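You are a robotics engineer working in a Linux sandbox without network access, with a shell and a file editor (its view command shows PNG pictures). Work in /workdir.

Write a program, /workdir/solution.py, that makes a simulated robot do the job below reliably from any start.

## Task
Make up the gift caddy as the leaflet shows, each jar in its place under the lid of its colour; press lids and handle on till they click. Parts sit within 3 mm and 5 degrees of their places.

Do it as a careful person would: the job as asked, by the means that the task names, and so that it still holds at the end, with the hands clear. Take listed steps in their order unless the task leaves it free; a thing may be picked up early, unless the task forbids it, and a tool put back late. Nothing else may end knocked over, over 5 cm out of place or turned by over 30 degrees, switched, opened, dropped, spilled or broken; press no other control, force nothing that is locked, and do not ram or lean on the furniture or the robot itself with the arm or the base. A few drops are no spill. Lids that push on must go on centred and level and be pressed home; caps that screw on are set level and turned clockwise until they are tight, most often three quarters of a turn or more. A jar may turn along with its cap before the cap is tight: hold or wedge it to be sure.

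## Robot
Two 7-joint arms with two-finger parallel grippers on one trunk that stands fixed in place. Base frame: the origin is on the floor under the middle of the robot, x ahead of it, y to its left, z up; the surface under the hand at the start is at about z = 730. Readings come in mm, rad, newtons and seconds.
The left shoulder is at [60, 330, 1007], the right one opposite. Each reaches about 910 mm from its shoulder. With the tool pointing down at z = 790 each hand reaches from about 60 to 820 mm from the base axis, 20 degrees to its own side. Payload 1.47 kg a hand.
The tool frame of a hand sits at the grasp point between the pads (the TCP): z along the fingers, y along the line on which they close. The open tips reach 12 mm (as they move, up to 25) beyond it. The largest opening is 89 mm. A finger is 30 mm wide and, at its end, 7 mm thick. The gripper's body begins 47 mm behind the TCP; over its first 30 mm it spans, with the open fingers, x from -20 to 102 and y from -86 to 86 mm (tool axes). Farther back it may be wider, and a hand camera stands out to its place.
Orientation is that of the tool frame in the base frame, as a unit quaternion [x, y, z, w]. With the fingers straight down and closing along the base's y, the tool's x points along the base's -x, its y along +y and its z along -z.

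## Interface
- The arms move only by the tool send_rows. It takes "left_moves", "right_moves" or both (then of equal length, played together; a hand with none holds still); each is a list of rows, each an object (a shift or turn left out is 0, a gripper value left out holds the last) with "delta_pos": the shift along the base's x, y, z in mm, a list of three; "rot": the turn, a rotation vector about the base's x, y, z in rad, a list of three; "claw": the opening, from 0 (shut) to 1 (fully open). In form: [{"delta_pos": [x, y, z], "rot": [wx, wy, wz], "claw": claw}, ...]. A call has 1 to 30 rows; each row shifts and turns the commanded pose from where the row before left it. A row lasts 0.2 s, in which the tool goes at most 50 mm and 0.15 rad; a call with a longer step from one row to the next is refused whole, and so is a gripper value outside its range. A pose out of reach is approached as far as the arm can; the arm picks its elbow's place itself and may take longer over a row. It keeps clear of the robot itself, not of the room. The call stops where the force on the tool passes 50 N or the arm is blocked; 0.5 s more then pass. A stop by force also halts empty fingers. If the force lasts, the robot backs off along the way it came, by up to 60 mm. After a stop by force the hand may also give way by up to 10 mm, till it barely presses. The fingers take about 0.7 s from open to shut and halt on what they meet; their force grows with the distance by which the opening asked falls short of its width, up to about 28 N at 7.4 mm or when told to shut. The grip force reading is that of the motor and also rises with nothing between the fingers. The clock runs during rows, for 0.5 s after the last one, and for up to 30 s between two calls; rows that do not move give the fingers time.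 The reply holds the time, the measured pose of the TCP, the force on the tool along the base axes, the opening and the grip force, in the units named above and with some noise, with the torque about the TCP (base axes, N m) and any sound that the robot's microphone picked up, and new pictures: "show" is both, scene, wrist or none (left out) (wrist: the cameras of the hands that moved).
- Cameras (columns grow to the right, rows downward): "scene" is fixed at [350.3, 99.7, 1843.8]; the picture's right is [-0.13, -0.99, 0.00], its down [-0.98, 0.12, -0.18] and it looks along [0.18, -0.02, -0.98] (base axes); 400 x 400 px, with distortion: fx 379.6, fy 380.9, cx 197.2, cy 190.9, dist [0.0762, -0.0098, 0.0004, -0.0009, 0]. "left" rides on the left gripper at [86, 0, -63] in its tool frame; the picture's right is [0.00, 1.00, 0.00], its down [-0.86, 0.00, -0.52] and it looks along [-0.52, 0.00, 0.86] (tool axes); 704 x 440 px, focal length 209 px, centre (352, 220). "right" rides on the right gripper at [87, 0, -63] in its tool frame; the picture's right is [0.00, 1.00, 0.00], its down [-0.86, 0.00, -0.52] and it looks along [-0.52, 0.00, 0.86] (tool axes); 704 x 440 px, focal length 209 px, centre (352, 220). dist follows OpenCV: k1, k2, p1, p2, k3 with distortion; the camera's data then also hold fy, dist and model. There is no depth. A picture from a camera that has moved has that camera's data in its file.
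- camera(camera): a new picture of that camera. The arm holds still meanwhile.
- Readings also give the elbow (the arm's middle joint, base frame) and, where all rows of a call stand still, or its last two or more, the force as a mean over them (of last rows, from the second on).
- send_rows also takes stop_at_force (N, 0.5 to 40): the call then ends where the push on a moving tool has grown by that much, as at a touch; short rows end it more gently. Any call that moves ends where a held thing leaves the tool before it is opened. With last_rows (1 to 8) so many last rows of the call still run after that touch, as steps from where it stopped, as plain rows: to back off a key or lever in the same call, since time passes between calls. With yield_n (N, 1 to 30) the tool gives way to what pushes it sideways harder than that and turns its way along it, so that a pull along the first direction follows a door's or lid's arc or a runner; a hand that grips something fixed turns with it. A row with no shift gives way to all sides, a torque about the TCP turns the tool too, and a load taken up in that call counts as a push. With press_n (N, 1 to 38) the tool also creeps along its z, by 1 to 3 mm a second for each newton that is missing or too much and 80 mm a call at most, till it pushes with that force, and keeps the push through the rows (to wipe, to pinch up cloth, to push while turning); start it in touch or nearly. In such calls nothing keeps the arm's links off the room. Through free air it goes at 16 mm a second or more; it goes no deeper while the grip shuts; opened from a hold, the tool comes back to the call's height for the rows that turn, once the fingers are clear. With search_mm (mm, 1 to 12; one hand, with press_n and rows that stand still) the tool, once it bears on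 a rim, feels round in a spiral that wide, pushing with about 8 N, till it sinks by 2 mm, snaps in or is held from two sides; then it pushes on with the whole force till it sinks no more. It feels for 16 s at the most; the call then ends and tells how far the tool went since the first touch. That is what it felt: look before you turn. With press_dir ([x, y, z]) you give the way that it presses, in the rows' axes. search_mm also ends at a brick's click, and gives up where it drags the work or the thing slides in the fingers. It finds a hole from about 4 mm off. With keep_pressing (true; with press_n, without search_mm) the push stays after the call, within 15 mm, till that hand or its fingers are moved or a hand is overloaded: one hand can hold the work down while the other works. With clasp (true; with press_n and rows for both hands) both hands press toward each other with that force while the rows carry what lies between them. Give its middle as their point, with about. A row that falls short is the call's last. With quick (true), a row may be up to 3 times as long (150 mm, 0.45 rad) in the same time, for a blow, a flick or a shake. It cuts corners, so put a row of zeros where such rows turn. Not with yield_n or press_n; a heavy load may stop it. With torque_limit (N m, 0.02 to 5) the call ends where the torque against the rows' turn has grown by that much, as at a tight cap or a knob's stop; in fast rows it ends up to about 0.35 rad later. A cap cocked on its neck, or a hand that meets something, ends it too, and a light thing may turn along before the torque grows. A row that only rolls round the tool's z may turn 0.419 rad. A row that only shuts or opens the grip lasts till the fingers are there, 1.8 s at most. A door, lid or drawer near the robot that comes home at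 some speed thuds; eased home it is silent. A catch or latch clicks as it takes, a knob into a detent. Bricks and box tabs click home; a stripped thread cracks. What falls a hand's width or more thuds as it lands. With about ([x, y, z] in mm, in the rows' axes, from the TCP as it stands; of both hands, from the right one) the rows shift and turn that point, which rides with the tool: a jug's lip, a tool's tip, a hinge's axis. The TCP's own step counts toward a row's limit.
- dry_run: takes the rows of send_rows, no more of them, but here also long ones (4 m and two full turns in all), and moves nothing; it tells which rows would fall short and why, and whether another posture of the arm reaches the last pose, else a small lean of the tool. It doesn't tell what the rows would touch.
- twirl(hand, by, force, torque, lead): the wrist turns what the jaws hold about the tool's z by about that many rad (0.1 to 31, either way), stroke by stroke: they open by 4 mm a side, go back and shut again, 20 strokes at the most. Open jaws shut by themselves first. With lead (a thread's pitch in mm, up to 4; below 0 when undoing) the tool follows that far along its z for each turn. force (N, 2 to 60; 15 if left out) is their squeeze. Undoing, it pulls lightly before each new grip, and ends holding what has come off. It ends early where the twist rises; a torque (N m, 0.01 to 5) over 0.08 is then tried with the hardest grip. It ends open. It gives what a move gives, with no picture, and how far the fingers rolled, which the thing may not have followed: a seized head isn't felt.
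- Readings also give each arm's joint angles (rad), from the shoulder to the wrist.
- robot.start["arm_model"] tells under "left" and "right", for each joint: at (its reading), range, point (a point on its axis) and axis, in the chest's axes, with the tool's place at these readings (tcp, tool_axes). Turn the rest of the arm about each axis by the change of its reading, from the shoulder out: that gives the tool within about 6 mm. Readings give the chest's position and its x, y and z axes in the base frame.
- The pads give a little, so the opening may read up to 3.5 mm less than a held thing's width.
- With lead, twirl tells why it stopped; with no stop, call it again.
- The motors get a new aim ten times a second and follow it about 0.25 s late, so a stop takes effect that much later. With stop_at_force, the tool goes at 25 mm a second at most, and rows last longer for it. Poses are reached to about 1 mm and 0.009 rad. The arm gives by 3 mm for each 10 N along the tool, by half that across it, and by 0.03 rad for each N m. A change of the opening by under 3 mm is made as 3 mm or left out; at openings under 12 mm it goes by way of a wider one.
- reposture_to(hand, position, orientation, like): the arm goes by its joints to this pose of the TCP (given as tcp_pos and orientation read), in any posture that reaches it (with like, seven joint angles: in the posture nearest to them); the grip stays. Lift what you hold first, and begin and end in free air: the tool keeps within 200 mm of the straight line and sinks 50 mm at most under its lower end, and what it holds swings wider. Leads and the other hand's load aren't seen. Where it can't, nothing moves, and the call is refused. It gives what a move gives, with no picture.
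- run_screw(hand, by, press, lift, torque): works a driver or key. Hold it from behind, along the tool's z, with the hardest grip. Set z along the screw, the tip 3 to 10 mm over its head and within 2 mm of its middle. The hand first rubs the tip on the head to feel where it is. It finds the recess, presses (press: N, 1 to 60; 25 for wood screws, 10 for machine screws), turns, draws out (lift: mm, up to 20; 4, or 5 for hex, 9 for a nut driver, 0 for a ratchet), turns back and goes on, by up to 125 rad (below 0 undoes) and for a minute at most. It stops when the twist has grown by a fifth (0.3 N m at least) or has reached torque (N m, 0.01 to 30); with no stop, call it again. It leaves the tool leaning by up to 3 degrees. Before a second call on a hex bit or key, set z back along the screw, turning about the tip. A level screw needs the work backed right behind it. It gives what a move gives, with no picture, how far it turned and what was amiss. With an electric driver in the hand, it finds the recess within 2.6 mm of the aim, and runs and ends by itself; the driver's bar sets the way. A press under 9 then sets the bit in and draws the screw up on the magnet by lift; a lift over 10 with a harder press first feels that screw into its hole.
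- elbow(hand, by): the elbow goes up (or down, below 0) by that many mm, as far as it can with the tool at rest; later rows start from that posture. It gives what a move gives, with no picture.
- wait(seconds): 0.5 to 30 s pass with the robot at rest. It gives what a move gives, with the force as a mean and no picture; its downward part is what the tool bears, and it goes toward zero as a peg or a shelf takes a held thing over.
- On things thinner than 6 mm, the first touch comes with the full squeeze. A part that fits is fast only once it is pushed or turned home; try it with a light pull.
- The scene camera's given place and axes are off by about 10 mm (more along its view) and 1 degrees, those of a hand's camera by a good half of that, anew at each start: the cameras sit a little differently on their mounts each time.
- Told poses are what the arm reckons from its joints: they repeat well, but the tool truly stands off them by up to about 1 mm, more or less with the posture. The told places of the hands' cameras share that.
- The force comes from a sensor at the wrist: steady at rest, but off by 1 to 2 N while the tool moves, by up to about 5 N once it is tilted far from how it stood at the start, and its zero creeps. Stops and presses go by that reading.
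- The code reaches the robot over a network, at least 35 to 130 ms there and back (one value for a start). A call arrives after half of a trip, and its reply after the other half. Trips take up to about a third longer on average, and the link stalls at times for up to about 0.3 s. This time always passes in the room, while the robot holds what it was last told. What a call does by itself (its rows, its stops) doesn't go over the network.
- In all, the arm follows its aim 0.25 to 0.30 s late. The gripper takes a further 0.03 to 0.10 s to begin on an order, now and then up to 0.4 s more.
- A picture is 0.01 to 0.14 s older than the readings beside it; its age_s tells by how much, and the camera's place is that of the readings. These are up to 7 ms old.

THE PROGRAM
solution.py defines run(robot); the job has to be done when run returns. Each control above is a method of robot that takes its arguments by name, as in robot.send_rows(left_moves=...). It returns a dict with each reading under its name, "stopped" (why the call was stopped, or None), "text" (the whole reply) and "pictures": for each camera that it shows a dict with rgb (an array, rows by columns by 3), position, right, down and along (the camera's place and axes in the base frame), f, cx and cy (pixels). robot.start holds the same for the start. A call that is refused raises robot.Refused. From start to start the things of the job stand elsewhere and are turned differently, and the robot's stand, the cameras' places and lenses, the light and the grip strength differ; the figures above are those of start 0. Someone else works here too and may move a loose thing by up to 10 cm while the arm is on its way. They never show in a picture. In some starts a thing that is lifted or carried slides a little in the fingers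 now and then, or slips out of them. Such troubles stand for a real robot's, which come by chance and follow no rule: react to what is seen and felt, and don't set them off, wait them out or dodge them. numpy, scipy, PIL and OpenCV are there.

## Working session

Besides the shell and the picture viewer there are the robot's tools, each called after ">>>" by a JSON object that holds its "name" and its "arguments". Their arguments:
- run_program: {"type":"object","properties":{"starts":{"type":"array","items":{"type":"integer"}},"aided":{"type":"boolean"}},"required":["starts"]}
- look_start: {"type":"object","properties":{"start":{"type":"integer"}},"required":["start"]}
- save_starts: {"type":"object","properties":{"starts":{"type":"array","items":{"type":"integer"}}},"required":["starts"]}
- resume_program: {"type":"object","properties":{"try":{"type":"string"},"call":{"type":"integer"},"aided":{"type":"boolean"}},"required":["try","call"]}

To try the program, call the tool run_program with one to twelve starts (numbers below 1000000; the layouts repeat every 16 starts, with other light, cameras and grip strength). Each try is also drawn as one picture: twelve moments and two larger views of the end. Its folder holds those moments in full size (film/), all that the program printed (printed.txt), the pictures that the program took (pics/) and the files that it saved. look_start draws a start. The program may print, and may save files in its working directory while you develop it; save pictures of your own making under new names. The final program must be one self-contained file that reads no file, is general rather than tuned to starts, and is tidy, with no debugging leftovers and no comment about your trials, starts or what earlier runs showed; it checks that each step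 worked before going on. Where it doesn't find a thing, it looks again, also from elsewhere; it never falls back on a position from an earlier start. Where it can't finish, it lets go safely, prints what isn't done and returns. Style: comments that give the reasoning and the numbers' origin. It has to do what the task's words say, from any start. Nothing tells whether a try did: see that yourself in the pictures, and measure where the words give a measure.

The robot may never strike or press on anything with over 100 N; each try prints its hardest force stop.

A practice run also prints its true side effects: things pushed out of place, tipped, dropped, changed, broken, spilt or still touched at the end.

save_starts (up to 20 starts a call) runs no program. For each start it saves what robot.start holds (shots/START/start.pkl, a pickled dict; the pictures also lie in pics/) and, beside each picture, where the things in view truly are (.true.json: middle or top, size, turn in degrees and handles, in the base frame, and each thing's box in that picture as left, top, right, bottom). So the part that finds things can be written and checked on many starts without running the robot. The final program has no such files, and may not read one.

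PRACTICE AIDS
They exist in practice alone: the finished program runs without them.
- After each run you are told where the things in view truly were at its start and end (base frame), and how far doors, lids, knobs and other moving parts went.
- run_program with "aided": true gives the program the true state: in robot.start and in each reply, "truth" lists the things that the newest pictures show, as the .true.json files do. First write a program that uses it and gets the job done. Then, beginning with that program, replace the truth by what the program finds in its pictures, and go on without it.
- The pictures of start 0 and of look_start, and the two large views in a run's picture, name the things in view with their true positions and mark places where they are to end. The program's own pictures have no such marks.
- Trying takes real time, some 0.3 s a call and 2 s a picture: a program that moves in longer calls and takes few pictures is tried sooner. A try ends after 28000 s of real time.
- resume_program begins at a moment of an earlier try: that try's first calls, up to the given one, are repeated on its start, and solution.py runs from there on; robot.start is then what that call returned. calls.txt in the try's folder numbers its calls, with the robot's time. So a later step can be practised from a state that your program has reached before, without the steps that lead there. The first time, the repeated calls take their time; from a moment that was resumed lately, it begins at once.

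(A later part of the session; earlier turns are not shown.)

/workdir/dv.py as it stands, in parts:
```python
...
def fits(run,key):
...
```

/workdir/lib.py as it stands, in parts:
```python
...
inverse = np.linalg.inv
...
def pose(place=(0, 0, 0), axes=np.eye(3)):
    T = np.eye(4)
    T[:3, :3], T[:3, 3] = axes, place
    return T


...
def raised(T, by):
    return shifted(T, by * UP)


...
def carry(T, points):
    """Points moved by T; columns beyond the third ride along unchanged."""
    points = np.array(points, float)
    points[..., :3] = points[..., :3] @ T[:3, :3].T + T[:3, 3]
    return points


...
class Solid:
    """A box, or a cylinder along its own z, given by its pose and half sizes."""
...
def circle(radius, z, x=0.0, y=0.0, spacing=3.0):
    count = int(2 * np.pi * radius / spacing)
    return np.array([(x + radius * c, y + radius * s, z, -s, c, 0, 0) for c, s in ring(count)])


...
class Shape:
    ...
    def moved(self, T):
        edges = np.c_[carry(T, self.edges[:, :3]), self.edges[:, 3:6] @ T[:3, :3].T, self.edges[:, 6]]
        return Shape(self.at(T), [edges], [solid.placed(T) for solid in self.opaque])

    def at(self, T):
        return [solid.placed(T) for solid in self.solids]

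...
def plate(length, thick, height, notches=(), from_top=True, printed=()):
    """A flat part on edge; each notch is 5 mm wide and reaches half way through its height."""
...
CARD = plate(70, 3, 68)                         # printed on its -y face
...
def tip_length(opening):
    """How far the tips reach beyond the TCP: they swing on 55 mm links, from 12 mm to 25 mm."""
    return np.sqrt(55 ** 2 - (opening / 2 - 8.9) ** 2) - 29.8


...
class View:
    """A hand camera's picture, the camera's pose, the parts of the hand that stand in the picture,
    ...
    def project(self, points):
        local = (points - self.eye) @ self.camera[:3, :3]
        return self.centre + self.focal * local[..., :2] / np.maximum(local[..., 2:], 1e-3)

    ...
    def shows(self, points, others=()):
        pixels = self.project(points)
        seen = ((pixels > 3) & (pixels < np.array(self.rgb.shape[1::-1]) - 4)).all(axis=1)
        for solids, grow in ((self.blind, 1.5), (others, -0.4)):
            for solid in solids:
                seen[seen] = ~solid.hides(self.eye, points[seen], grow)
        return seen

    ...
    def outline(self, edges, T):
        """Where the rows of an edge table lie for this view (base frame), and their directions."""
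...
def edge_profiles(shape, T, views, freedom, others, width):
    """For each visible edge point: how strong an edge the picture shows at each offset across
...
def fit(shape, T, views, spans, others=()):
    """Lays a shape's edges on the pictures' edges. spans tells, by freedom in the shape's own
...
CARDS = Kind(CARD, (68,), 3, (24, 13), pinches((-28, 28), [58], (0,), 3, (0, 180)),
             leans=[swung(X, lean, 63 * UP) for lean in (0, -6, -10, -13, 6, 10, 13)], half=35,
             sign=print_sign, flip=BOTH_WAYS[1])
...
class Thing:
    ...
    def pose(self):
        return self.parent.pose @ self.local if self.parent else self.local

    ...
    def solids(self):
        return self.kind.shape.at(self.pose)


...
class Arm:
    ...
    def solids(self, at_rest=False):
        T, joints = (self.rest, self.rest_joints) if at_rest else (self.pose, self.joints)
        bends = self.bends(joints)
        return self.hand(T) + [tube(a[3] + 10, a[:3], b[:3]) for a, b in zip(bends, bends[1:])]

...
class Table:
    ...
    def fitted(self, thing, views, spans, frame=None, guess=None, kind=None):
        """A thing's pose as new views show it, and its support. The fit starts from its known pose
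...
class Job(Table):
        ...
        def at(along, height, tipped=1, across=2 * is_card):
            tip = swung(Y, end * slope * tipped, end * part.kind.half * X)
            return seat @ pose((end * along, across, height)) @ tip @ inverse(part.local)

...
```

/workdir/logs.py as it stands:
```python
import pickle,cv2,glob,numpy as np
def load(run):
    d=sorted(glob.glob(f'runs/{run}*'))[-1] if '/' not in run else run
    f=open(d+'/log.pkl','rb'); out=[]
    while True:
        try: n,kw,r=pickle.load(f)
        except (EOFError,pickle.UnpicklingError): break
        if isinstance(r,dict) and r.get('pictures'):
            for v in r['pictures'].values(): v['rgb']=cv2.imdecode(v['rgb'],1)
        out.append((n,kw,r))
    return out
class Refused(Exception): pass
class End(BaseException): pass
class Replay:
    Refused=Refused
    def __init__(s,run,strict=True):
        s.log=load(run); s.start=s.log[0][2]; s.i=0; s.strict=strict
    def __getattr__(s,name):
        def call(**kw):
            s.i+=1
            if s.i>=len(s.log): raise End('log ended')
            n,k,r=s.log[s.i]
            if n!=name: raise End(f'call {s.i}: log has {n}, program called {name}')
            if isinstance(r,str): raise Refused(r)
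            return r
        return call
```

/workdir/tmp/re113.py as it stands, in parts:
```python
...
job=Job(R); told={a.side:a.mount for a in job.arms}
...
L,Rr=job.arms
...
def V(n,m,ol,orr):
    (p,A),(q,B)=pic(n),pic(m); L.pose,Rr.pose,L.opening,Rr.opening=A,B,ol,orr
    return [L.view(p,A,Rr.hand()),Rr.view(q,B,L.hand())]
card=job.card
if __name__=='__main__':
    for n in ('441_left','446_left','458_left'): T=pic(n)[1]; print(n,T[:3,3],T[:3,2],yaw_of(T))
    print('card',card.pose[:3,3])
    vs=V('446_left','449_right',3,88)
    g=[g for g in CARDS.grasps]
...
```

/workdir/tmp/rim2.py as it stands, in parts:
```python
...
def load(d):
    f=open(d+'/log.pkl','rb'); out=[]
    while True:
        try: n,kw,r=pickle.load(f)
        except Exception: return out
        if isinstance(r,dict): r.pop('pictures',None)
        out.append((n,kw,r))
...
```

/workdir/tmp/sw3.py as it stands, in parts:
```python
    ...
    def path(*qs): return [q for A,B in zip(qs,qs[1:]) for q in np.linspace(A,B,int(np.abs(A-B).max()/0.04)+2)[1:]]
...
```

```bash
cd /workdir; cat > tmp/re113b.py <<'E'
from re113 import *
vs=V('446_left','449_right',3,88)
gr=CARDS.grasps[0]
card.parent,card.local,L.load=L,inverse(gr),card
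pads = L.pose @ pose((0, 0, tip_length(3) - 8))
out=[]
def ov(T,v,c,col):
    pts,_=v.outline(CARD.edges,T); seen=v.shows(pts,CARD.at(T)+job.solids(card)); px=v.project(pts[seen])
    w=50;s=6; x,y=c; im=cv2.resize(v.rgb[y-w:y+w,x-w:x+w,::-1].copy(),None,fx=s,fy=s,interpolation=cv2.INTER_CUBIC)
    for p in px: cv2.circle(im,tuple(((p-(x-w,y-w)+0.5)*s).astype(int)),1,col,-1)
    return im
rows=[]
for by in (0,10,20):
  for spans in (dict(x=3,z=4,pitch=3),dict(x=7,z=7,pitch=7),dict(x=7,y=2,z=7,pitch=7)):
    T,s=job.fitted(card,vs,spans,pads,raised(card.pose,-by))
    per=[job.fitted(card,[v],dict(x=0.01),pads,T)[1] for v in vs]
    print(by,spans,round(s,2),(inverse(card.pose)@T)[:3,3],np.round(per,2))
    if spans==dict(x=7,z=7,pitch=7) and by<20: rows.append(np.hstack([ov(T,vs[0],(362,200),(0,0,255)),ov(T,vs[1],(358,110),(0,0,255))]))
for v in vs:
    T,s=job.fitted(card,[v],dict(x=7,y=3,z=7,pitch=7),pads); print('single',s,(inverse(card.pose)@T)[:3,3], len(edge_profiles(CARD,T,[v],['x'],job.solids(card),2)[0]))
cv2.imwrite('tmp/v.png',np.vstack(rows))
E
PYTHONPATH=tmp python tmp/re113b.py
```

```text
Traceback (most recent call last):
  File "/workdir/tmp/re113b.py", line 1, in <module>
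    from re113 import *
  File "/workdir/tmp/re113.py", line 1, in <module>
    import sys,glob,json,pickle,os,numpy as np,cv2
ModuleNotFoundError: No module named 'cv2'
```

View /workdir/tmp/v.png

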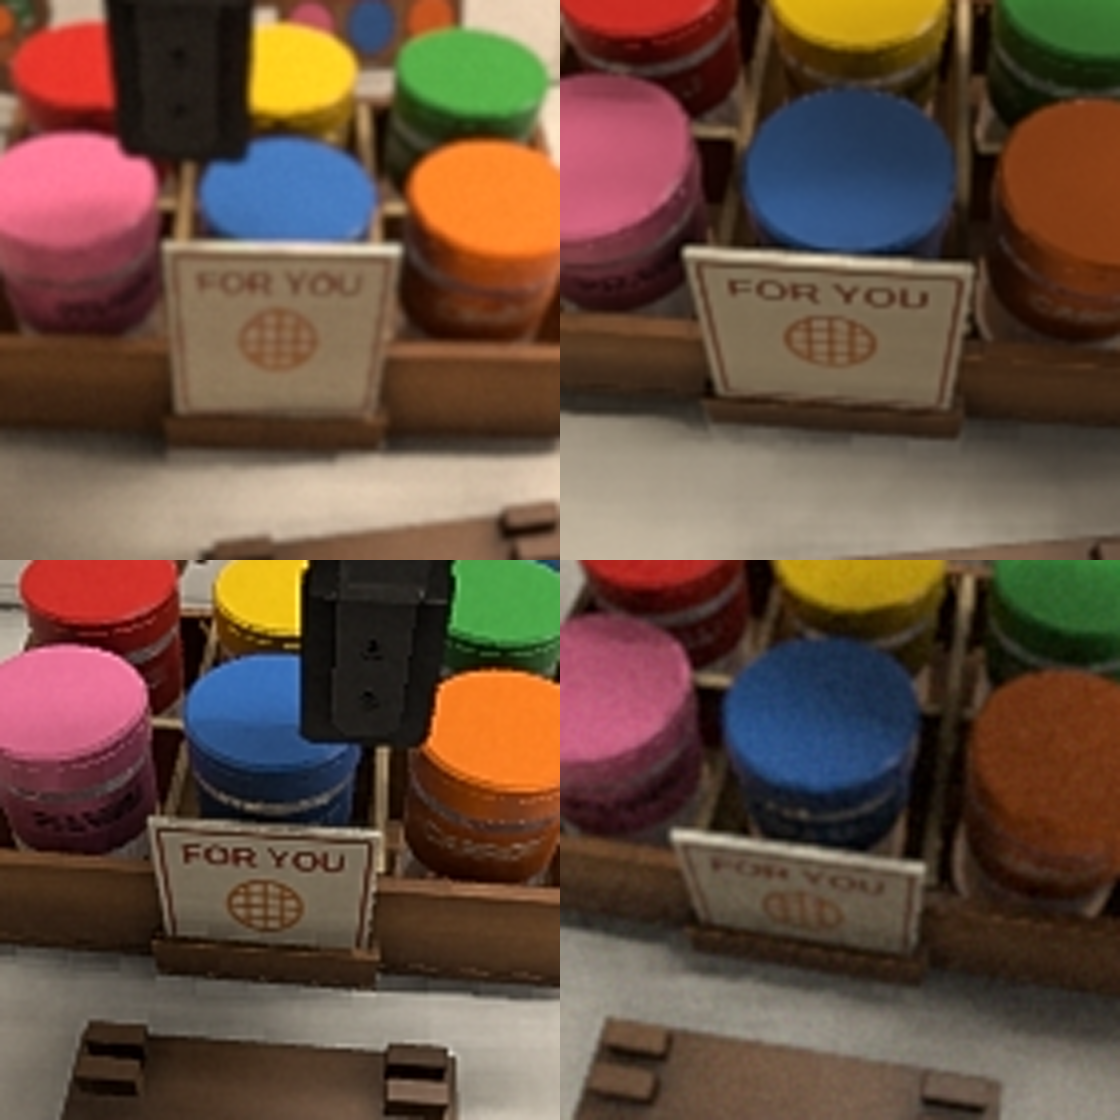

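```bash
cd /workdir; echo $PYTHONPATH; python tmp/re113b.py
```

```text
0 {'x': 3, 'z': 4, 'pitch': 3} 0.41 [ 0.91  0.   -0.97] [0.27 0.53]
0 {'x': 7, 'z': 7, 'pitch': 7} 0.42 [ 0.66  0.   -3.05] [0.32 0.5 ]
0 {'x': 7, 'y': 2, 'z': 7, 'pitch': 7} 0.47 [ 1.42  0.55 -2.42] [0.36 0.56]
10 {'x': 3, 'z': 4, 'pitch': 3} 0.37 [ 2.62 -0.01 -5.15] [0.36 0.42]
10 {'x': 7, 'z': 7, 'pitch': 7} 0.41 [ 0.9  -0.01 -3.2 ] [0.31 0.48]
10 {'x': 7, 'y': 2, 'z': 7, 'pitch': 7} 0.45 [ 1.26  0.51 -3.41] [0.36 0.54]
20 {'x': 3, 'z': 4, 'pitch': 3} 0.35 [  1.8   -0.02 -17.2 ] [0.32 0.41]
20 {'x': 7, 'z': 7, 'pitch': 7} 0.47 [  2.1   -0.02 -12.1 ] [0.5  0.43]
20 {'x': 7, 'y': 2, 'z': 7, 'pitch': 7} 0.42 [  1.28  -0.38 -16.88] [0.43 0.41]
single 0.738895636447614 [-2.78  2.93 -2.73] 112
single 0.5705303049162966 [ 1.29 -0.3  -0.91] 119
```

View /workdir/tmp/v.png

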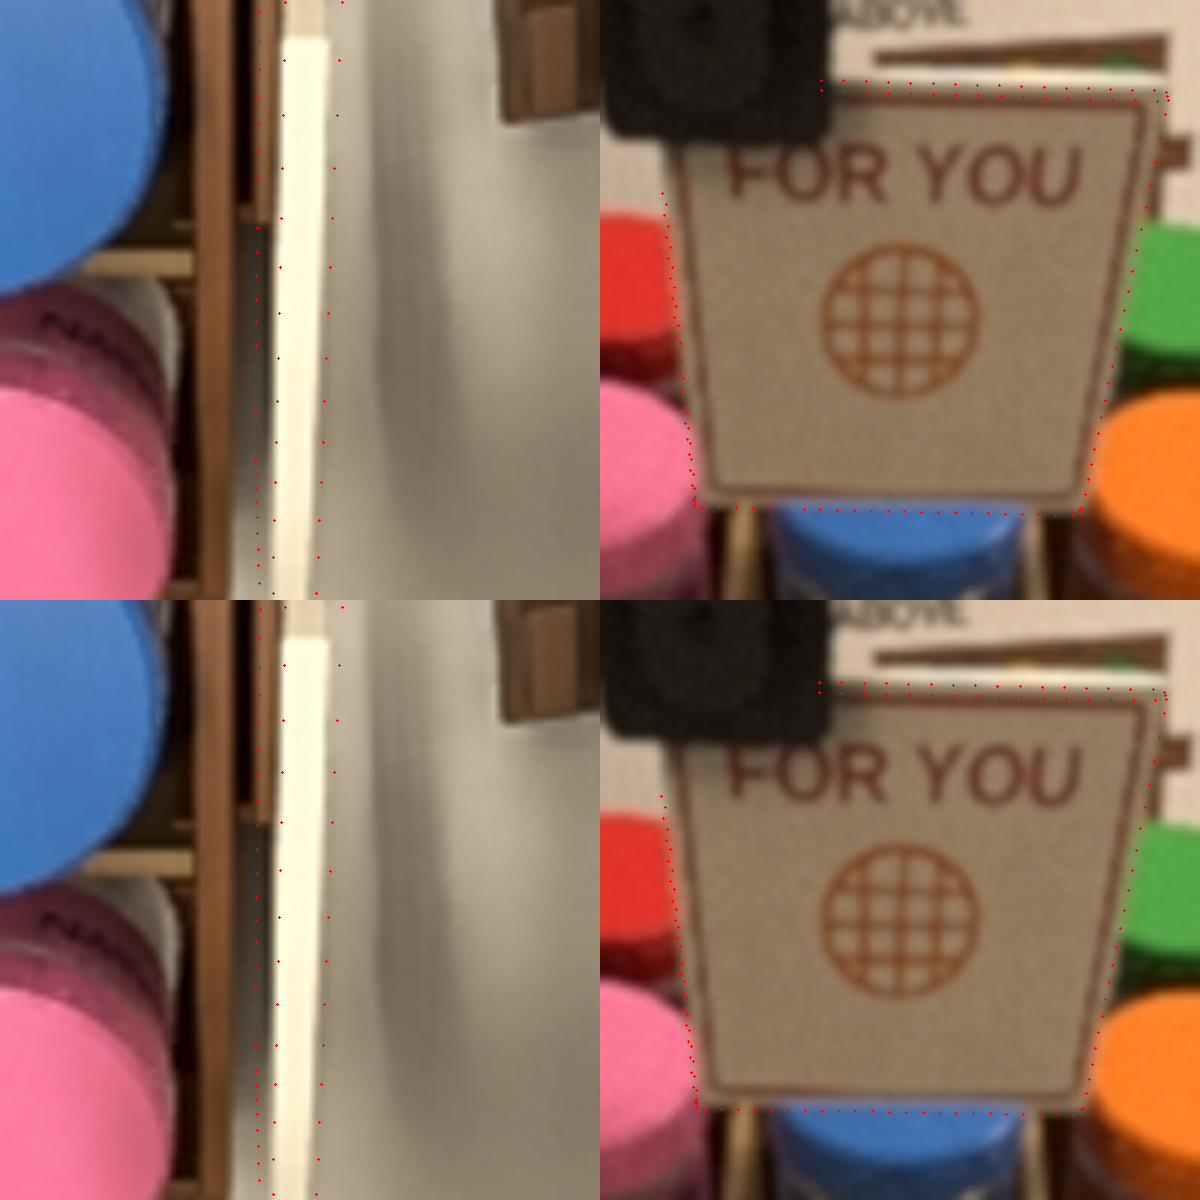

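```bash
cd /workdir; python - <<'E'
import json,glob
for f in glob.glob('shots/113/pics/*.true.json')+glob.glob('shots/3/pics/*.true.json'):
    j=json.load(open(f)); j=j if isinstance(j,list) else j.get('things',j)
    for t in j:
        if 'card' in t['name'] or 'divider' in t['name']: print(f,t)
E
ls -d runs/04[0-8]* | wc -l; ls runs | cut -d_ -f1 | uniq -c | tail -30 | tr '\n' ' '; ls runs/*/fits.pkl | wc -l; cat dev_log.py
```

```text
shots/113/pics/000_scene.true.json {'name': 'long divider', 'centre': [590.0, 80.0, 754.0], 'size': [210.0, 4.0, 40.0], 'yaw': -90.0, 'tilt': 0, 'foot_top_z': [734.0, 774.0], 'box': [153, 196, 198, 249]}
shots/113/pics/000_scene.true.json {'name': 'short divider', 'centre': [510.0, 80.0, 754.0], 'size': [138.0, 4.0, 40.0], 'yaw': -90.0, 'tilt': 0, 'foot_top_z': [734.0, 774.0], 'box': [134, 213, 164, 255]}
shots/113/pics/000_scene.true.json {'name': 'short divider', 'centre': [550.0, 80.0, 754.0], 'size': [138.0, 4.0, 40.0], 'yaw': -90.0, 'tilt': 0, 'foot_top_z': [734.0, 774.0], 'box': [147, 208, 177, 247]}
shots/113/pics/000_scene.true.json {'name': 'gift card', 'centre': [810.0, 325.0, 768.0], 'size': [70.0, 3.0, 68.0], 'yaw': -90.0, 'tilt': 0, 'foot_top_z': [734.0, 802.0], 'box': [181, 141, 193, 167]}
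shots/113/pics/000_right.true.json {'name': 'long divider', 'centre': [590.0, 80.0, 754.0], 'size': [210.0, 4.0, 40.0], 'yaw': -90.0, 'tilt': 0, 'foot_top_z': [734.0, 774.0], 'box': [376, 216, 484, 228]}
shots/113/pics/000_right.true.json {'name': 'short divider', 'centre': [510.0, 80.0, 754.0], 'size': [138.0, 4.0, 40.0], 'yaw': -90.0, 'tilt': 0, 'foot_top_z': [734.0, 774.0], 'box': [398, 181, 479, 191]}
shots/113/pics/000_right.true.json {'name': 'short divider', 'centre': [550.0, 80.0, 754.0], 'size': [138.0, 4.0, 40.0], 'yaw': -90.0, 'tilt': 0, 'foot_top_z': [734.0, 774.0], 'box': [395, 199, 472, 210]}
shots/113/pics/000_right.true.json {'name': 'gift card', 'centre': [810.0, 325.0, 768.0], 'size': [70.0, 3.0, 68.0], 'yaw': -90.0, 'tilt': 0, 'foot_top_z': [734.0, 802.0], 'box': [487, 287, 531, 310]}
shots/113/pics/000_left.true.json {'name': 'long divider', 'centre': [590.0, 80.0, 754.0], 'size': [210.0, 4.0, 40.0], 'yaw': -90.0, 'tilt': 0, 'foot_top_z': [734.0, 774.0], 'box': [121, 237, 259, 253]}
shots/113/pics/000_left.true.json {'name': 'short divider', 'centre': [510.0, 80.0, 754.0], 'size': [138.0, 4.0, 40.0], 'yaw': -90.0, 'tilt': 0, 'foot_top_z': [734.0, 774.0], 'box': [114, 196, 225, 210]}
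shots/113/pics/000_left.true.json {'name': 'short divider', 'centre': [550.0, 80.0, 754.0], 'size': [138.0, 4.0, 40.0], 'yaw': -90.0, 'tilt': 0, 'foot_top_z': [734.0, 774.0], 'box': [129, 218, 232, 233]}
shots/113/pics/000_left.true.json {'name': 'gift card', 'centre': [810.0, 325.0, 768.0], 'size': [70.0, 3.0, 68.0], 'yaw': -90.0, 'tilt': 0, 'foot_top_z': [734.0, 802.0], 'box': [322, 314, 356, 344]}
shots/3/pics/000_scene.true.json {'name': 'long divider', 'centre': [590.0, 80.0, 754.0], 'size': [210.0, 4.0, 40.0], 'yaw': -90.0, 'tilt': 0, 'foot_top_z': [734.0, 774.0], 'box': [198, 169, 224, 222]}
shots/3/pics/000_scene.true.json {'name': 'short divider', 'centre': [510.0, 80.0, 754.0], 'size': [138.0, 4.0, 40.0], 'yaw': -90.0, 'tilt': 0, 'foot_top_z': [734.0, 774.0], 'box': [176, 185, 191, 220]}
shots/3/pics/000_scene.true.json {'name': 'short divider', 'centre': [550.0, 80.0, 754.0], 'size': [138.0, 4.0, 40.0], 'yaw': -90.0, 'tilt': 0, 'foot_top_z': [734.0, 774.0], 'box': [189, 179, 205, 217]}
shots/3/pics/000_scene.true.json {'name': 'gift card', 'centre': [810.0, 325.0, 768.0], 'size': [70.0, 3.0, 68.0], 'yaw': -90.0, 'tilt': 0, 'foot_top_z': [734.0, 802.0], 'box': [241, 126, 251, 153]}
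shots/3/pics/000_right.true.json {'name': 'long divider', 'centre': [590.0, 80.0, 754.0], 'size': [210.0, 4.0, 40.0], 'yaw': -90.0, 'tilt': 0, 'foot_top_z': [734.0, 774.0], 'box': [385, 234, 516, 249]}
shots/3/pics/000_right.true.json {'name': 'short divider', 'centre': [510.0, 80.0, 754.0], 'size': [138.0, 4.0, 40.0], 'yaw': -90.0, 'tilt': 0, 'foot_top_z': [734.0, 774.0], 'box': [412, 193, 513, 206]}
shots/3/pics/000_right.true.json {'name': 'short divider', 'centre': [550.0, 80.0, 754.0], 'size': [138.0, 4.0, 40.0], 'yaw': -90.0, 'tilt': 0, 'foot_top_z': [734.0, 774.0], 'box': [408, 214, 503, 229]}
shots/3/pics/000_right.true.json {'name': 'gift card', 'centre': [810.0, 325.0, 768.0], 'size': [70.0, 3.0, 68.0], 'yaw': -90.0, 'tilt': 0, 'foot_top_z': [734.0, 802.0], 'box': [511, 311, 566, 340]}
shots/3/pics/000_left.true.json {'name': 'long divider', 'centre': [590.0, 80.0, 754.0], 'size': [210.0, 4.0, 40.0], 'yaw': -90.0, 'tilt': 0, 'foot_top_z': [734.0, 774.0], 'box': [168, 221, 293, 235]}
shots/3/pics/000_left.true.json {'name': 'short divider', 'centre': [510.0, 80.0, 754.0], 'size': [138.0, 4.0, 40.0], 'yaw': -90.0, 'tilt': 0, 'foot_top_z': [734.0, 774.0], 'box': [168, 182, 265, 193]}
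shots/3/pics/000_left.true.json {'name': 'short divider', 'centre': [550.0, 80.0, 754.0], 'size': [138.0, 4.0, 40.0], 'yaw': -90.0, 'tilt': 0, 'foot_top_z': [734.0, 774.0], 'box': [179, 202, 270, 215]}
shots/3/pics/000_left.true.json {'name': 'gift card', 'centre': [810.0, 325.0, 768.0], 'size': [70.0, 3.0, 68.0], 'yaw': -90.0, 'tilt': 0, 'foot_top_z': [734.0, 802.0], 'box': [348, 297, 380, 323]}
47
      1 015       8 016      12 017      12 018       6 019       6 020       4 021       8 022       5 023       5 024       4 025       4 026       6 027       6 028       6 029       5 030       8 031      12 032       6 036       5 037      12 038      12 039      12 040       4 042       2 043      12 044       1 045       2 046      12 047       2 048 132


# ---- DEV ONLY: log every call
import pickle as _pk, time as _tm
_S = dict(t=0, truth=[], n=0, f=None)
def dbg(*a, truth=None, loud=False):
    s = ' '.join(str(x) for x in a)
    if truth and _S['truth']:
        thing, T = truth; key = thing.name.split()[-1].replace('jar', 'cracker')
        c = [t for t in _S['truth'] if key in t['name'] and (thing.colour in (None, 'pale') or key == 'handle' or thing.colour in t['name'])]
        h = dict(caddy=23, divider=20, cracker=35, lid=7, card=34, handle=72)[key]
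        mid = carry(T, (-4 * (key == 'caddy'), 0, h))
        if c:
            t = min(c, key=lambda t: np.linalg.norm(mid - t['centre'])); s += f"  ERR {mid - t['centre']}"
    if _S['f'] is None: _S['f'] = open('dbg.txt', 'w')
    print(f"{_S['n']:3d} {_S['t']:5.0f} {s}", file=_S['f'], flush=True)
    if s.startswith('cpu'): print(f"{_S['n']} t{_S['t']:.0f} {s[:150]}")
class _Logged:
    def __init__(s, robot):
        s._r = robot; s.Refused = robot.Refused; s.start = robot.start; s._f = open('log.pkl', 'wb'); s._put('start', {}, robot.start)
    def _put(s, name, kw, r):
        if isinstance(r, dict) and r.get('pictures'):
            r = dict(r, pictures={k: dict(v, rgb=cv2.imencode('.png', v['rgb'])[1]) for k, v in r['pictures'].items()})
        _pk.dump((name, kw, r), s._f); s._f.flush()
    def __getattr__(s, name):
        f = getattr(s._r, name)
        def call(**kw):
            _S['n'] += 1
            try: r = f(**kw)
            except s.Refused as e:
                s._put(name, kw, 'REFUSED ' + str(e)); dbg('   REFUSED', name, str(e)[:200], loud=True); raise
            s._put(name, kw, r); _S['t'] = r.get('t', _S['t'])
            if r.get('pictures') and r.get('truth'): _S['truth'] = r['truth']
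            if r.get('stopped') and 'changed by' not in r['stopped']: dbg('   [stop]', r['stopped'][:150], loud=True)
            if r.get('heard'): dbg('   [heard]', r['heard'], loud=r['heard'] != 'snap')
            return r
        return call
RESUME = None; NOSAVE = False
def _state(job):
    own = {id(x): i for i, x in enumerate(job.arms + [job.caddy] + job.parts)}
    return dict(n=_S['n'], mounts=[a.mount for a in job.arms], idle=[a.idle_force for a in job.arms], white=[a.white for a in job.arms],
                things=[(own.get(id(t.parent)), t.local) for t in [job.caddy] + job.parts],
                fixtures=[(s.T, s.half, s.is_round) for s in job.fixtures + job.ground[1:]], room=(job.ground[0].corner, job.ground[0].room.clip(0, 60).round().astype(np.uint8)),
                start={k: v for k, v in job.arms[0].robot.start.items() if k in ('arm_model', 'chest position', 'chest axes')})
def _restore(job, st):
    own = job.arms + [job.caddy] + job.parts
    for a, m, f in zip(job.arms, st['mounts'], st['idle']): a.mount, a.idle_force = m, f
    for a, w in zip(job.arms, st.get('white', ())): a.white = w
    for t, (p, l) in zip(own[2:], st['things']): t.parent, t.local = None if p is None else own[p], l
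    S = [Solid(*x) for x in st['fixtures']]; c = Clutter.__new__(Clutter); c.corner, c.room = st['room'][0], np.where(st['room'][1] == 60, 80, st['room'][1]).astype(np.float32)
    job.fixtures, job.ground = S[:-2], [c, S[-1]]; job.add_wall(S[-2]); job.rack = S[:3]; job.leaflet = S[-3].T @ inverse(LEAFLET.solids[0].T)
_look = Table.look
def _tagged(job, arm):
    v = _look(job, arm); v.n, v.side = _S['n'], arm.side; return v
Table.look = _tagged
def _record(job, thing, views, spans, frame, T):
    plain = lambda S: [(s.T, s.half, s.is_round) for s in S]
    with open(_S.get('fits', 'fits.pkl'), 'ab') as f:
        _pk.dump(dict(name=thing.name, T=T, frame=frame, spans=spans, held=thing.parent in job.arms, placed=thing.parent is job.caddy, others=plain(job.solids(thing)),
                      views=[(v.n, v.side, v.camera, plain(v.blind)) for v in views if hasattr(v, 'n')], truth=_S['truth']), f)
_fitted = Table.fitted
def _recorded(job, thing, views, spans, frame=None, guess=None, kind=None):
    if guess is None: _record(job, thing, views, spans, frame, thing.pose)
    return _fitted(job, thing, views, spans, frame, guess, kind)
Table.fitted = _recorded
_persist = Job.persist
def _saving(job, step, *how):
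    if step == job.install:
        part = how[0]
        if RESUME and part.parent is job.caddy: return
        if 'fits' not in _S and not NOSAVE: _pk.dump(_state(job), open(f'state_{job.parts.index(part):02d}.pkl', 'wb'))
    return _persist(job, step, *how)
Job.persist = _saving
_run = run
def run(robot):
    np.set_printoptions(precision=1, suppress=True, linewidth=170, sign=' ')
    t = _tm.process_time()
    robot = _Logged(robot)
    if RESUME:
        import base64, zlib
        st = _pk.loads(zlib.decompress(base64.b64decode(RESUME))); _S['n'] = st['n']
        robot.start = dict(robot.start, **st['start'])
        robot.start['pictures'] = {h: dict(position=[0, 0, 0], right=X, down=Y, along=UP) for h in ('left', 'right')}
        Job.survey = lambda job: _restore(job, st)
    job = Job(robot); job.run()
    if _S['truth']:
        r = robot.camera(camera='scene'); _pk.dump(r.get('truth'), open('end_truth.pkl', 'wb'))
    dbg('cpu', round(_tm.process_time() - t), loud=True)
```

```bash
cd /workdir; cat > tmp/hc.py <<'E'
# collects in-hand cases of flat parts from dev runs
import sys,glob,os,pickle
sys.path.insert(0,'.')
from dv import *
out=[]
for d in sorted(glob.glob('runs/*/fits.pkl')):
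    run=d.split('/')[1]
    if run<'016': continue
    try:
        for key in ('card','divider'):
            for r in fits(run,key):
                if r['held'] and len(r['views'])==2 and list(r['spans'])==['x','z','pitch']:
                    r['views']=[(cv2.imencode('.jpg',v.rgb,[1,98])[1],v.focal,v.centre+0.5,v.camera,[(s.T,s.half,s.is_round) for s in v.blind]) for v in r['views']]
                    r['others']=[(s.T,s.half,s.is_round) for s in r['others']]; r.pop('truth')
                    out.append(r)
    except Exception as e: print(run,repr(e)[:80])
pickle.dump(out,open('tmp/hc.pkl','wb'))
print(len(out),sum(r['name']=='card' for r in out),sum(r['name']=='card' and r['true'] is not None for r in out),sum(r['name']!='card' and r['true'] is not None for r in out))
E
time python tmp/hc.py
```

```text
444 62 62 382
real	2m1.181s
user	1m55.440s
sys	0m3.958s
```

```bash
cd /workdir; cat > tmp/hc2.py <<'E'
import sys,pickle
sys.path.insert(0,'.')
from lib import *
np.set_printoptions(precision=1,suppress=True,linewidth=200)
C=pickle.load(open('tmp/hc.pkl','rb'))
def load(r):
    return [View(dict(rgb=cv2.imdecode(j,1),f=f,cx=c[0],cy=c[1]),cam,[Solid(*b) for b in blind]) for j,f,c,cam,blind in r['views']],[Solid(*b) for b in r['others']]
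def ft(shape,r,views,others,spans,guess):
    frame=r['frame']; local=inverse(frame)@guess
    T,s=fit(shape.moved(local),frame,views,spans,others); return T@local,s
def err(r,T): return r['T'][:3,:3].T@(carry(T,r['mid'])-r['true']['centre'])
if __name__=='__main__':
  for r in C:
    if r['name']!='card': continue
    views,others=load(r); line=f"{r['run'][:12]:12s} nominal {err(r,r['T'])}"
    best=max(((ft(plate(70,t,68),r,views[:1],others,dict(y=1.5,roll=2,yaw=1),r['T'])[1],t) for t in np.arange(2,3.7,0.2)))
    line+=f" thick {best[1]:.1f} {best[0]:.2f}"
    for t in (3,2.6):
        sh=plate(70,t,68); k=ft(sh,r,views,others,dict(x=3,z=4,pitch=3),r['T'])
        s=max((ft(sh,r,views,others,dict(x=7,z=7,pitch=7),raised(r['T'],-by)) for by in (0,10,20)),key=lambda p:p[1])
        line+=f" | {k[1]:.2f} {s[1]:.2f} {'S' if s[1]>k[1]+0.04 else ' '} {err(r,k[0])[[0,2]]} {err(r,s[0])[[0,2]]}"
    print(line)
E
time python tmp/hc2.py
```

```text
016_start1   nominal [-0.7  0.2  2.8] thick 2.8 0.68 | 0.66 0.66   [-0.2 -0.8] [-0.2 -0.9] | 0.64 0.65   [0.2 0.8] [-0.4 -1.1]
016_start5   nominal [-0.6  0.4  2.6] thick 2.2 0.60 | 0.45 0.48   [ 0.7 -1.2] [ 0.4 -3.1] | 0.53 0.54   [-0.1 -1.5] [-0.1 -1.6]
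016_start7   nominal [-0.7  0.4  2.8] thick 2.0 0.35 | 0.53 0.61 S [ 0.2 -0.7] [ 0.3 -1.5] | 0.55 0.66 S [ 0.3 -0.9] [ 0.4 -1.6]
016_start8   nominal [0.9 1.6 1.5] thick 2.0 0.60 | 0.65 0.65   [ 0.  -0.9] [ 0.  -0.9] | 0.58 0.60   [ 0.  -1.1] [ 0.  -1.1]
017_start0   nominal [-1.3  0.4  3. ] thick 3.2 0.94 | 0.58 0.57   [ 1.3 -1.4] [ 1.5 -1.5] | 0.59 0.58   [ 1.3 -1.5] [ 1.4 -1.6]
017_start10  nominal [-1.2  0.2  2. ] thick 2.4 0.89 | 0.64 0.64   [ 0.1 -1.7] [ 0.1 -1.8] | 0.58 0.61   [ 0.2 -1.6] [ 0.3 -1.4]
017_start11  nominal [0.4 0.8 2.5] thick 2.8 0.86 | 0.62 0.64   [ 0.2 -1.1] [ 0.2 -1.4] | 0.56 0.56   [ 0.2 -1.5] [ 0.2 -1.5]
017_start13  nominal [-2.1  1.1  3.5] thick 2.8 0.95 | 0.43 0.47   [-0.7  0.2] [0.2 0.1] | 0.43 0.65 S [0.7 1. ] [ 2.  -1.4]
017_start2   nominal [-0.  -0.1  3.2] thick 2.8 0.96 | 0.62 0.64   [-1.  -1.1] [-1.1 -1.3] | 0.67 0.69   [-1.1 -1.2] [ 0.6 -1. ]
017_start3   nominal [-0.7  0.4  2.3] thick 3.0 0.90 | 0.51 0.51   [ 0.1 -0.5] [ 0.1 -0.6] | 0.49 0.47   [ 0.1 -0.7] [ 0.1 -1.3]
017_start4   nominal [-0.6  0.   3. ] thick 2.6 0.90 | 0.49 0.53   [-1.7 -0.3] [-1.3 -0.3] | 0.53 0.56   [-1.3 -0.4] [-1.5 -0.5]
017_start9   nominal [-0.7  0.9  3.4] thick 2.4 0.95 | 0.63 0.60   [-0.9 -0.9] [-0.8 -2.7] | 0.55 0.58   [ 0.1 -1.6] [-2.  -2.7]
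018_start18  nominal [ 1.  -0.3  3.1] thick 2.8 0.89 | 0.61 0.61   [ 1.6 -0.5] [ 0.9 -0.8] | 0.61 0.57   [ 1.4 -0.5] [ 0.7 -0.5]
018_start21  nominal [1.4 0.9 2.7] thick 2.8 0.94 | 0.62 0.64   [0.4 0.2] [0.4 0.2] | 0.57 0.60   [ 0.5 -0.8] [0.4 0.2]
018_start22  nominal [ 1.6 -0.1  1.7] thick 3.0 0.88 | 0.57 0.61 S [1.6 0.8] [-0.3 -1.7] | 0.56 0.60   [1.5 0.7] [-0.1 -1.8]
018_start23  nominal [-3.   1.1  3. ] thick 2.8 0.94 | 0.65 0.71 S [-0.8 -0.2] [ 0.8 -0.4] | 0.56 0.68 S [-0.3  0.2] [ 0.6 -1.7]
018_start24  nominal [0.7 0.4 2.8] thick 2.6 0.92 | 0.42 0.60 S [-0.3  2.7] [-0.3  0.1] | 0.40 0.58 S [-0.3  2.7] [-0.3  0.1]
018_start26  nominal [0.1 0.1 2.3] thick 2.8 0.94 | 0.47 0.55 S [ 0.2 -0.4] [ 0.7 -1.6] | 0.48 0.60 S [ 0.7 -0.7] [ 0.6 -2.4]
018_start27  nominal [-1.4  0.4  3.6] thick 2.8 0.92 | 0.70 0.69   [-0.6  0.1] [-0.6 -0.7] | 0.71 0.68   [-0.6  0.1] [-0.6 -0.7]
018_start30  nominal [1.1 0.1 2.3] thick 2.6 0.93 | 0.65 0.67   [ 0.2 -0.2] [ 0.1 -0.3] | 0.64 0.65   [ 0.1 -0.4] [ 0.1 -0.5]
018_start31  nominal [0.1 0.6 3.2] thick 2.8 0.94 | 0.78 0.81   [0.3 0.3] [ 0.2 -1.1] | 0.74 0.76   [ 0.2 -0.8] [ 0.2 -1. ]
019_start17  nominal [0.  0.7 1.9] thick 2.4 0.93 | 0.45 0.42   [1.1 1.8] [1.4 2.6] | 0.35 0.37   [1. 2.] [1.4 2.3]
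019_start17  nominal [ 0.8 -0.5  2.2] thick 3.4 0.98 | 0.67 0.68   [1.4 3.6] [1.4 3.6] | 0.64 0.63   [0.3 3.1] [0.3 3.1]
019_start17  nominal [-0.6  1.6  5.1] thick 2.6 0.78 | 0.59 0.58   [ 1.1 -0.5] [ 1.1 -0.5] | 0.55 0.57   [ 1.3 -0.4] [ 1.3 -0.5]
019_start17  nominal [ 1.2  1.8 -0.4] thick 2.4 0.72 | 0.46 0.47   [ 0.7 -0.5] [ 1.1 -0.4] | 0.41 0.48 S [ 1.2 -0.5] [1.4 1.1]
019_start19  nominal [1.3 0.7 0.7] thick 2.4 0.92 | 0.77 0.79   [0.5 1.9] [0.5 1.8] | 0.63 0.65   [0.5 1.6] [0.5 1.6]
019_start27  nominal [-0.4  0.3  2.8] thick 2.8 0.91 | 0.60 0.60   [-0.3  1.4] [-0.3  1.4] | 0.54 0.55   [-0.3  1. ] [-0.3  1. ]
020_start19  nominal [ 0.9  0.  -0.3] thick 2.6 0.95 | 0.81 0.79   [-0.3 -0.1] [-0.3 -0.1] | 0.86 0.85   [-0.3  1.1] [-0.3  1.1]
020_start25  nominal [-0.1  0.1  1.2] thick 3.4 0.98 | 0.73 0.73   [0.6 1.4] [0.7 1.4] | 0.65 0.67   [0.6 1.2] [0.5 1.2]
020_start27  nominal [0.3 0.4 0.3] thick 2.8 0.88 | 0.69 0.75 S [-0.5 -1.3] [-0.6 -2.7] | 0.68 0.72 S [-0.   3.3] [-0.4 -2.7]
022_start16  nominal [ 0.1 -0.1  1.2] thick 3.2 0.91 | 0.82 0.82   [-0.3  1.9] [-0.3  1.9] | 0.82 0.76   [-0.4  1.9] [-0.5 -1.2]
022_start17  nominal [ 0.4 -0.3  0.8] thick 3.0 0.98 | 0.61 0.68 S [0.1 0.4] [ 0.  -1.1] | 0.44 0.51 S [0.1 0.3] [ 0.2 -1.3]
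022_start28  nominal [ 1.3 -0.5  1. ] thick 3.2 0.95 | 0.78 0.78   [-1.1  1.7] [-1.2  1.7] | 0.74 0.75   [-1.2  1.6] [-1.2  1.6]
022_start29  nominal [ 1.2  0.8 -0.7] thick 2.8 0.90 | 0.75 0.81 S [1.7 0.6] [ 1.9 -0.4] | 0.77 0.84 S [1.7 0.6] [2.  0.8]
022_start30  nominal [ 1.2 -0.8  1.8] thick 2.6 0.94 | 0.67 0.67   [0. 1.] [0. 1.] | 0.69 0.69   [0.1 2.7] [0.1 2.7]
022_start32  nominal [0.5 0.7 1.3] thick 3.0 0.98 | 0.89 0.89   [2.1 2.2] [2.1 2.2] | 0.89 0.89   [2.1 2.2] [2.1 2.2]
027_start28  nominal [-0.   0.5  0.7] thick 3.0 0.96 | 0.78 0.75   [-1.2 -0.2] [-1.4 -3.1] | 0.74 0.73   [-1.1  0.9] [-1.4 -3. ]
031_start38  nominal [-0.4  0.3  0.7] thick 3.0 0.99 | 0.76 0.78   [0.2 1.5] [0.2 1.5] | 0.71 0.76 S [0.2 0.9] [0.3 1.4]
031_start39  nominal [ 1.5  0.4 -0.7] thick 2.8 0.94 | 0.72 0.71   [ 0.9 -0.3] [ 0.4 -3.2] | 0.75 0.74   [0.7 0.6] [0.7 0.5]
031_start40  nominal [0.3 0.6 1. ] thick 3.2 1.00 | 0.75 0.75   [-1.3  1. ] [-1.4 -1.6] | 0.69 0.71   [-1.3  0.9] [-1.3  0.9]
031_start41  nominal [ 1.   0.8 -0.5] thick 2.6 0.95 | 0.77 0.78   [0.6 1. ] [0.6 0.9] | 0.78 0.79   [0.6 0.8] [0.7 0.8]
031_start42  nominal [0.7 0.5 1.1] thick 2.8 0.94 | 0.66 0.67   [-0.1  1.1] [-0.2  1.1] | 0.66 0.65   [-0.1  1. ] [-0.2  1. ]
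031_start43  nominal [2.  0.4 0.6] thick 3.0 0.91 | 0.74 0.75   [-0.5  1.9] [-0.5  1.9] | 0.68 0.71   [-0.3  1.7] [-0.7 -2.2]
031_start44  nominal [0.2 0.4 1.1] thick 2.8 0.94 | 0.54 0.57   [-0.5  2.4] [-0.5  2.4] | 0.60 0.53   [-0.5  2.4] [-0.7  1.9]
031_start45  nominal [ 1.1 -0.3  0.2] thick 2.6 0.88 | 0.52 0.49   [-0.2  0.3] [-0.3 -3.9] | 0.54 0.56   [-0.4  0.2] [-0.6 -3.9]
032_start46  nominal [0.9 0.7 0.5] thick 3.4 0.93 | 0.70 0.76 S [0.2 1.3] [0.2 2.5] | 0.71 0.76 S [0.2 1.3] [0.2 2.5]
032_start47  nominal [1.  0.  1.1] thick 2.8 0.96 | 0.60 0.60   [-0.3  0.2] [-0.4  0.2] | 0.61 0.65   [-0.3  0.2] [-0.3 -1.5]
032_start48  nominal [1.  0.1 0.6] thick 2.8 0.94 | 0.83 0.85   [1.2 3.8] [1.3 3.8] | 0.85 0.86   [1.2 3.7] [1.3 3.8]
032_start49  nominal [0.7 0.3 0.6] thick 2.4 0.93 | 0.50 0.48   [0.9 2.1] [1.1 2. ] | 0.45 0.48   [0.6 1.7] [1.1 1.2]
032_start50  nominal [0.4 0.2 1.7] thick 2.6 0.97 | 0.59 0.58   [-0.5 -1.3] [-0.5 -1.4] | 0.49 0.55 S [-0.5 -1.2] [-2.1 -1.4]
032_start51  nominal [ 0.9 -0.2  1.1] thick 3.4 0.92 | 0.55 0.54   [0.3 2.2] [0.3 2.1] | 0.60 0.58   [0.2 2.1] [0.2 2. ]
032_start52  nominal [-0.1 -0.7  0.1] thick 2.8 0.95 | 0.57 0.61   [ 2.  -1.5] [ 0.7 -2.9] | 0.57 0.52   [ 0.8 -2.6] [ 2.2 -1.9]
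032_start53  nominal [ 1.1 -0.3  1.1] thick 2.8 0.95 | 0.77 0.77   [0.3 1.2] [0.3 1.2] | 0.72 0.72   [0.3 0.2] [0.3 0.2]
032_start54  nominal [0.9 0.2 0.4] thick 3.0 0.99 | 0.70 0.69   [1.1 0.8] [1.1 0.8] | 0.59 0.60   [0.9 0.7] [1.  0.7]
032_start55  nominal [ 0.3 -0.4  0.5] thick 3.6 0.86 | 0.70 0.72   [-0.9  0.1] [-1.1 -3. ] | 0.65 0.64   [-0.9  0.1] [-1.1 -2.8]
032_start56  nominal [ 0.8 -0.1  0.9] thick 3.0 0.96 | 0.66 0.65   [-0.3  1.3] [-0.3  1.3] | 0.66 0.65   [-0.3  1.3] [-0.3  1.3]
032_start57  nominal [ 1.8 -0.   0.8] thick 2.8 0.94 | 0.77 0.78   [0.5 0.5] [0.3 0.5] | 0.81 0.82   [0.5 0.4] [0.4 0.4]
045_start94  nominal [ 0.9 -0.  -1.7] thick 3.4 0.86 | 0.61 0.65 S [-0.2  1.6] [0.1 2.4] | 0.63 0.61   [-0.1  2.1] [0.1 2.3]
046_start104 nominal [0.7 0.2 0.3] thick 3.0 0.97 | 0.86 0.86   [1.2 0.7] [1.2 0.7] | 0.87 0.87   [1.2 0.7] [1.2 0.7]
046_start94  nominal [ 0.2 -0.2 -0.5] thick 3.4 0.87 | 0.54 0.53   [-0.7  2.4] [-0.8  0.2] | 0.59 0.52   [-0.7  2.5] [-0.2 -7.7]
048_start108 nominal [-1.9  1.  -0.9] thick 2.8 0.95 | 0.75 0.75   [-0.6  0.6] [-0.6  0.6] | 0.68 0.68   [-0.7  0.5] [-0.7 -3.7]
048_start113 nominal [3.2 0.5 1.5] thick 2.6 0.87 | 0.38 0.39   [ 2.6 -1.5] [ 2.8 -1.8] | 0.41 0.46 S [ 2.5 -1.6] [ 3.1 -1.9]
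real	0m30.623s
user	0m51.208s
sys	0m0.104s
```

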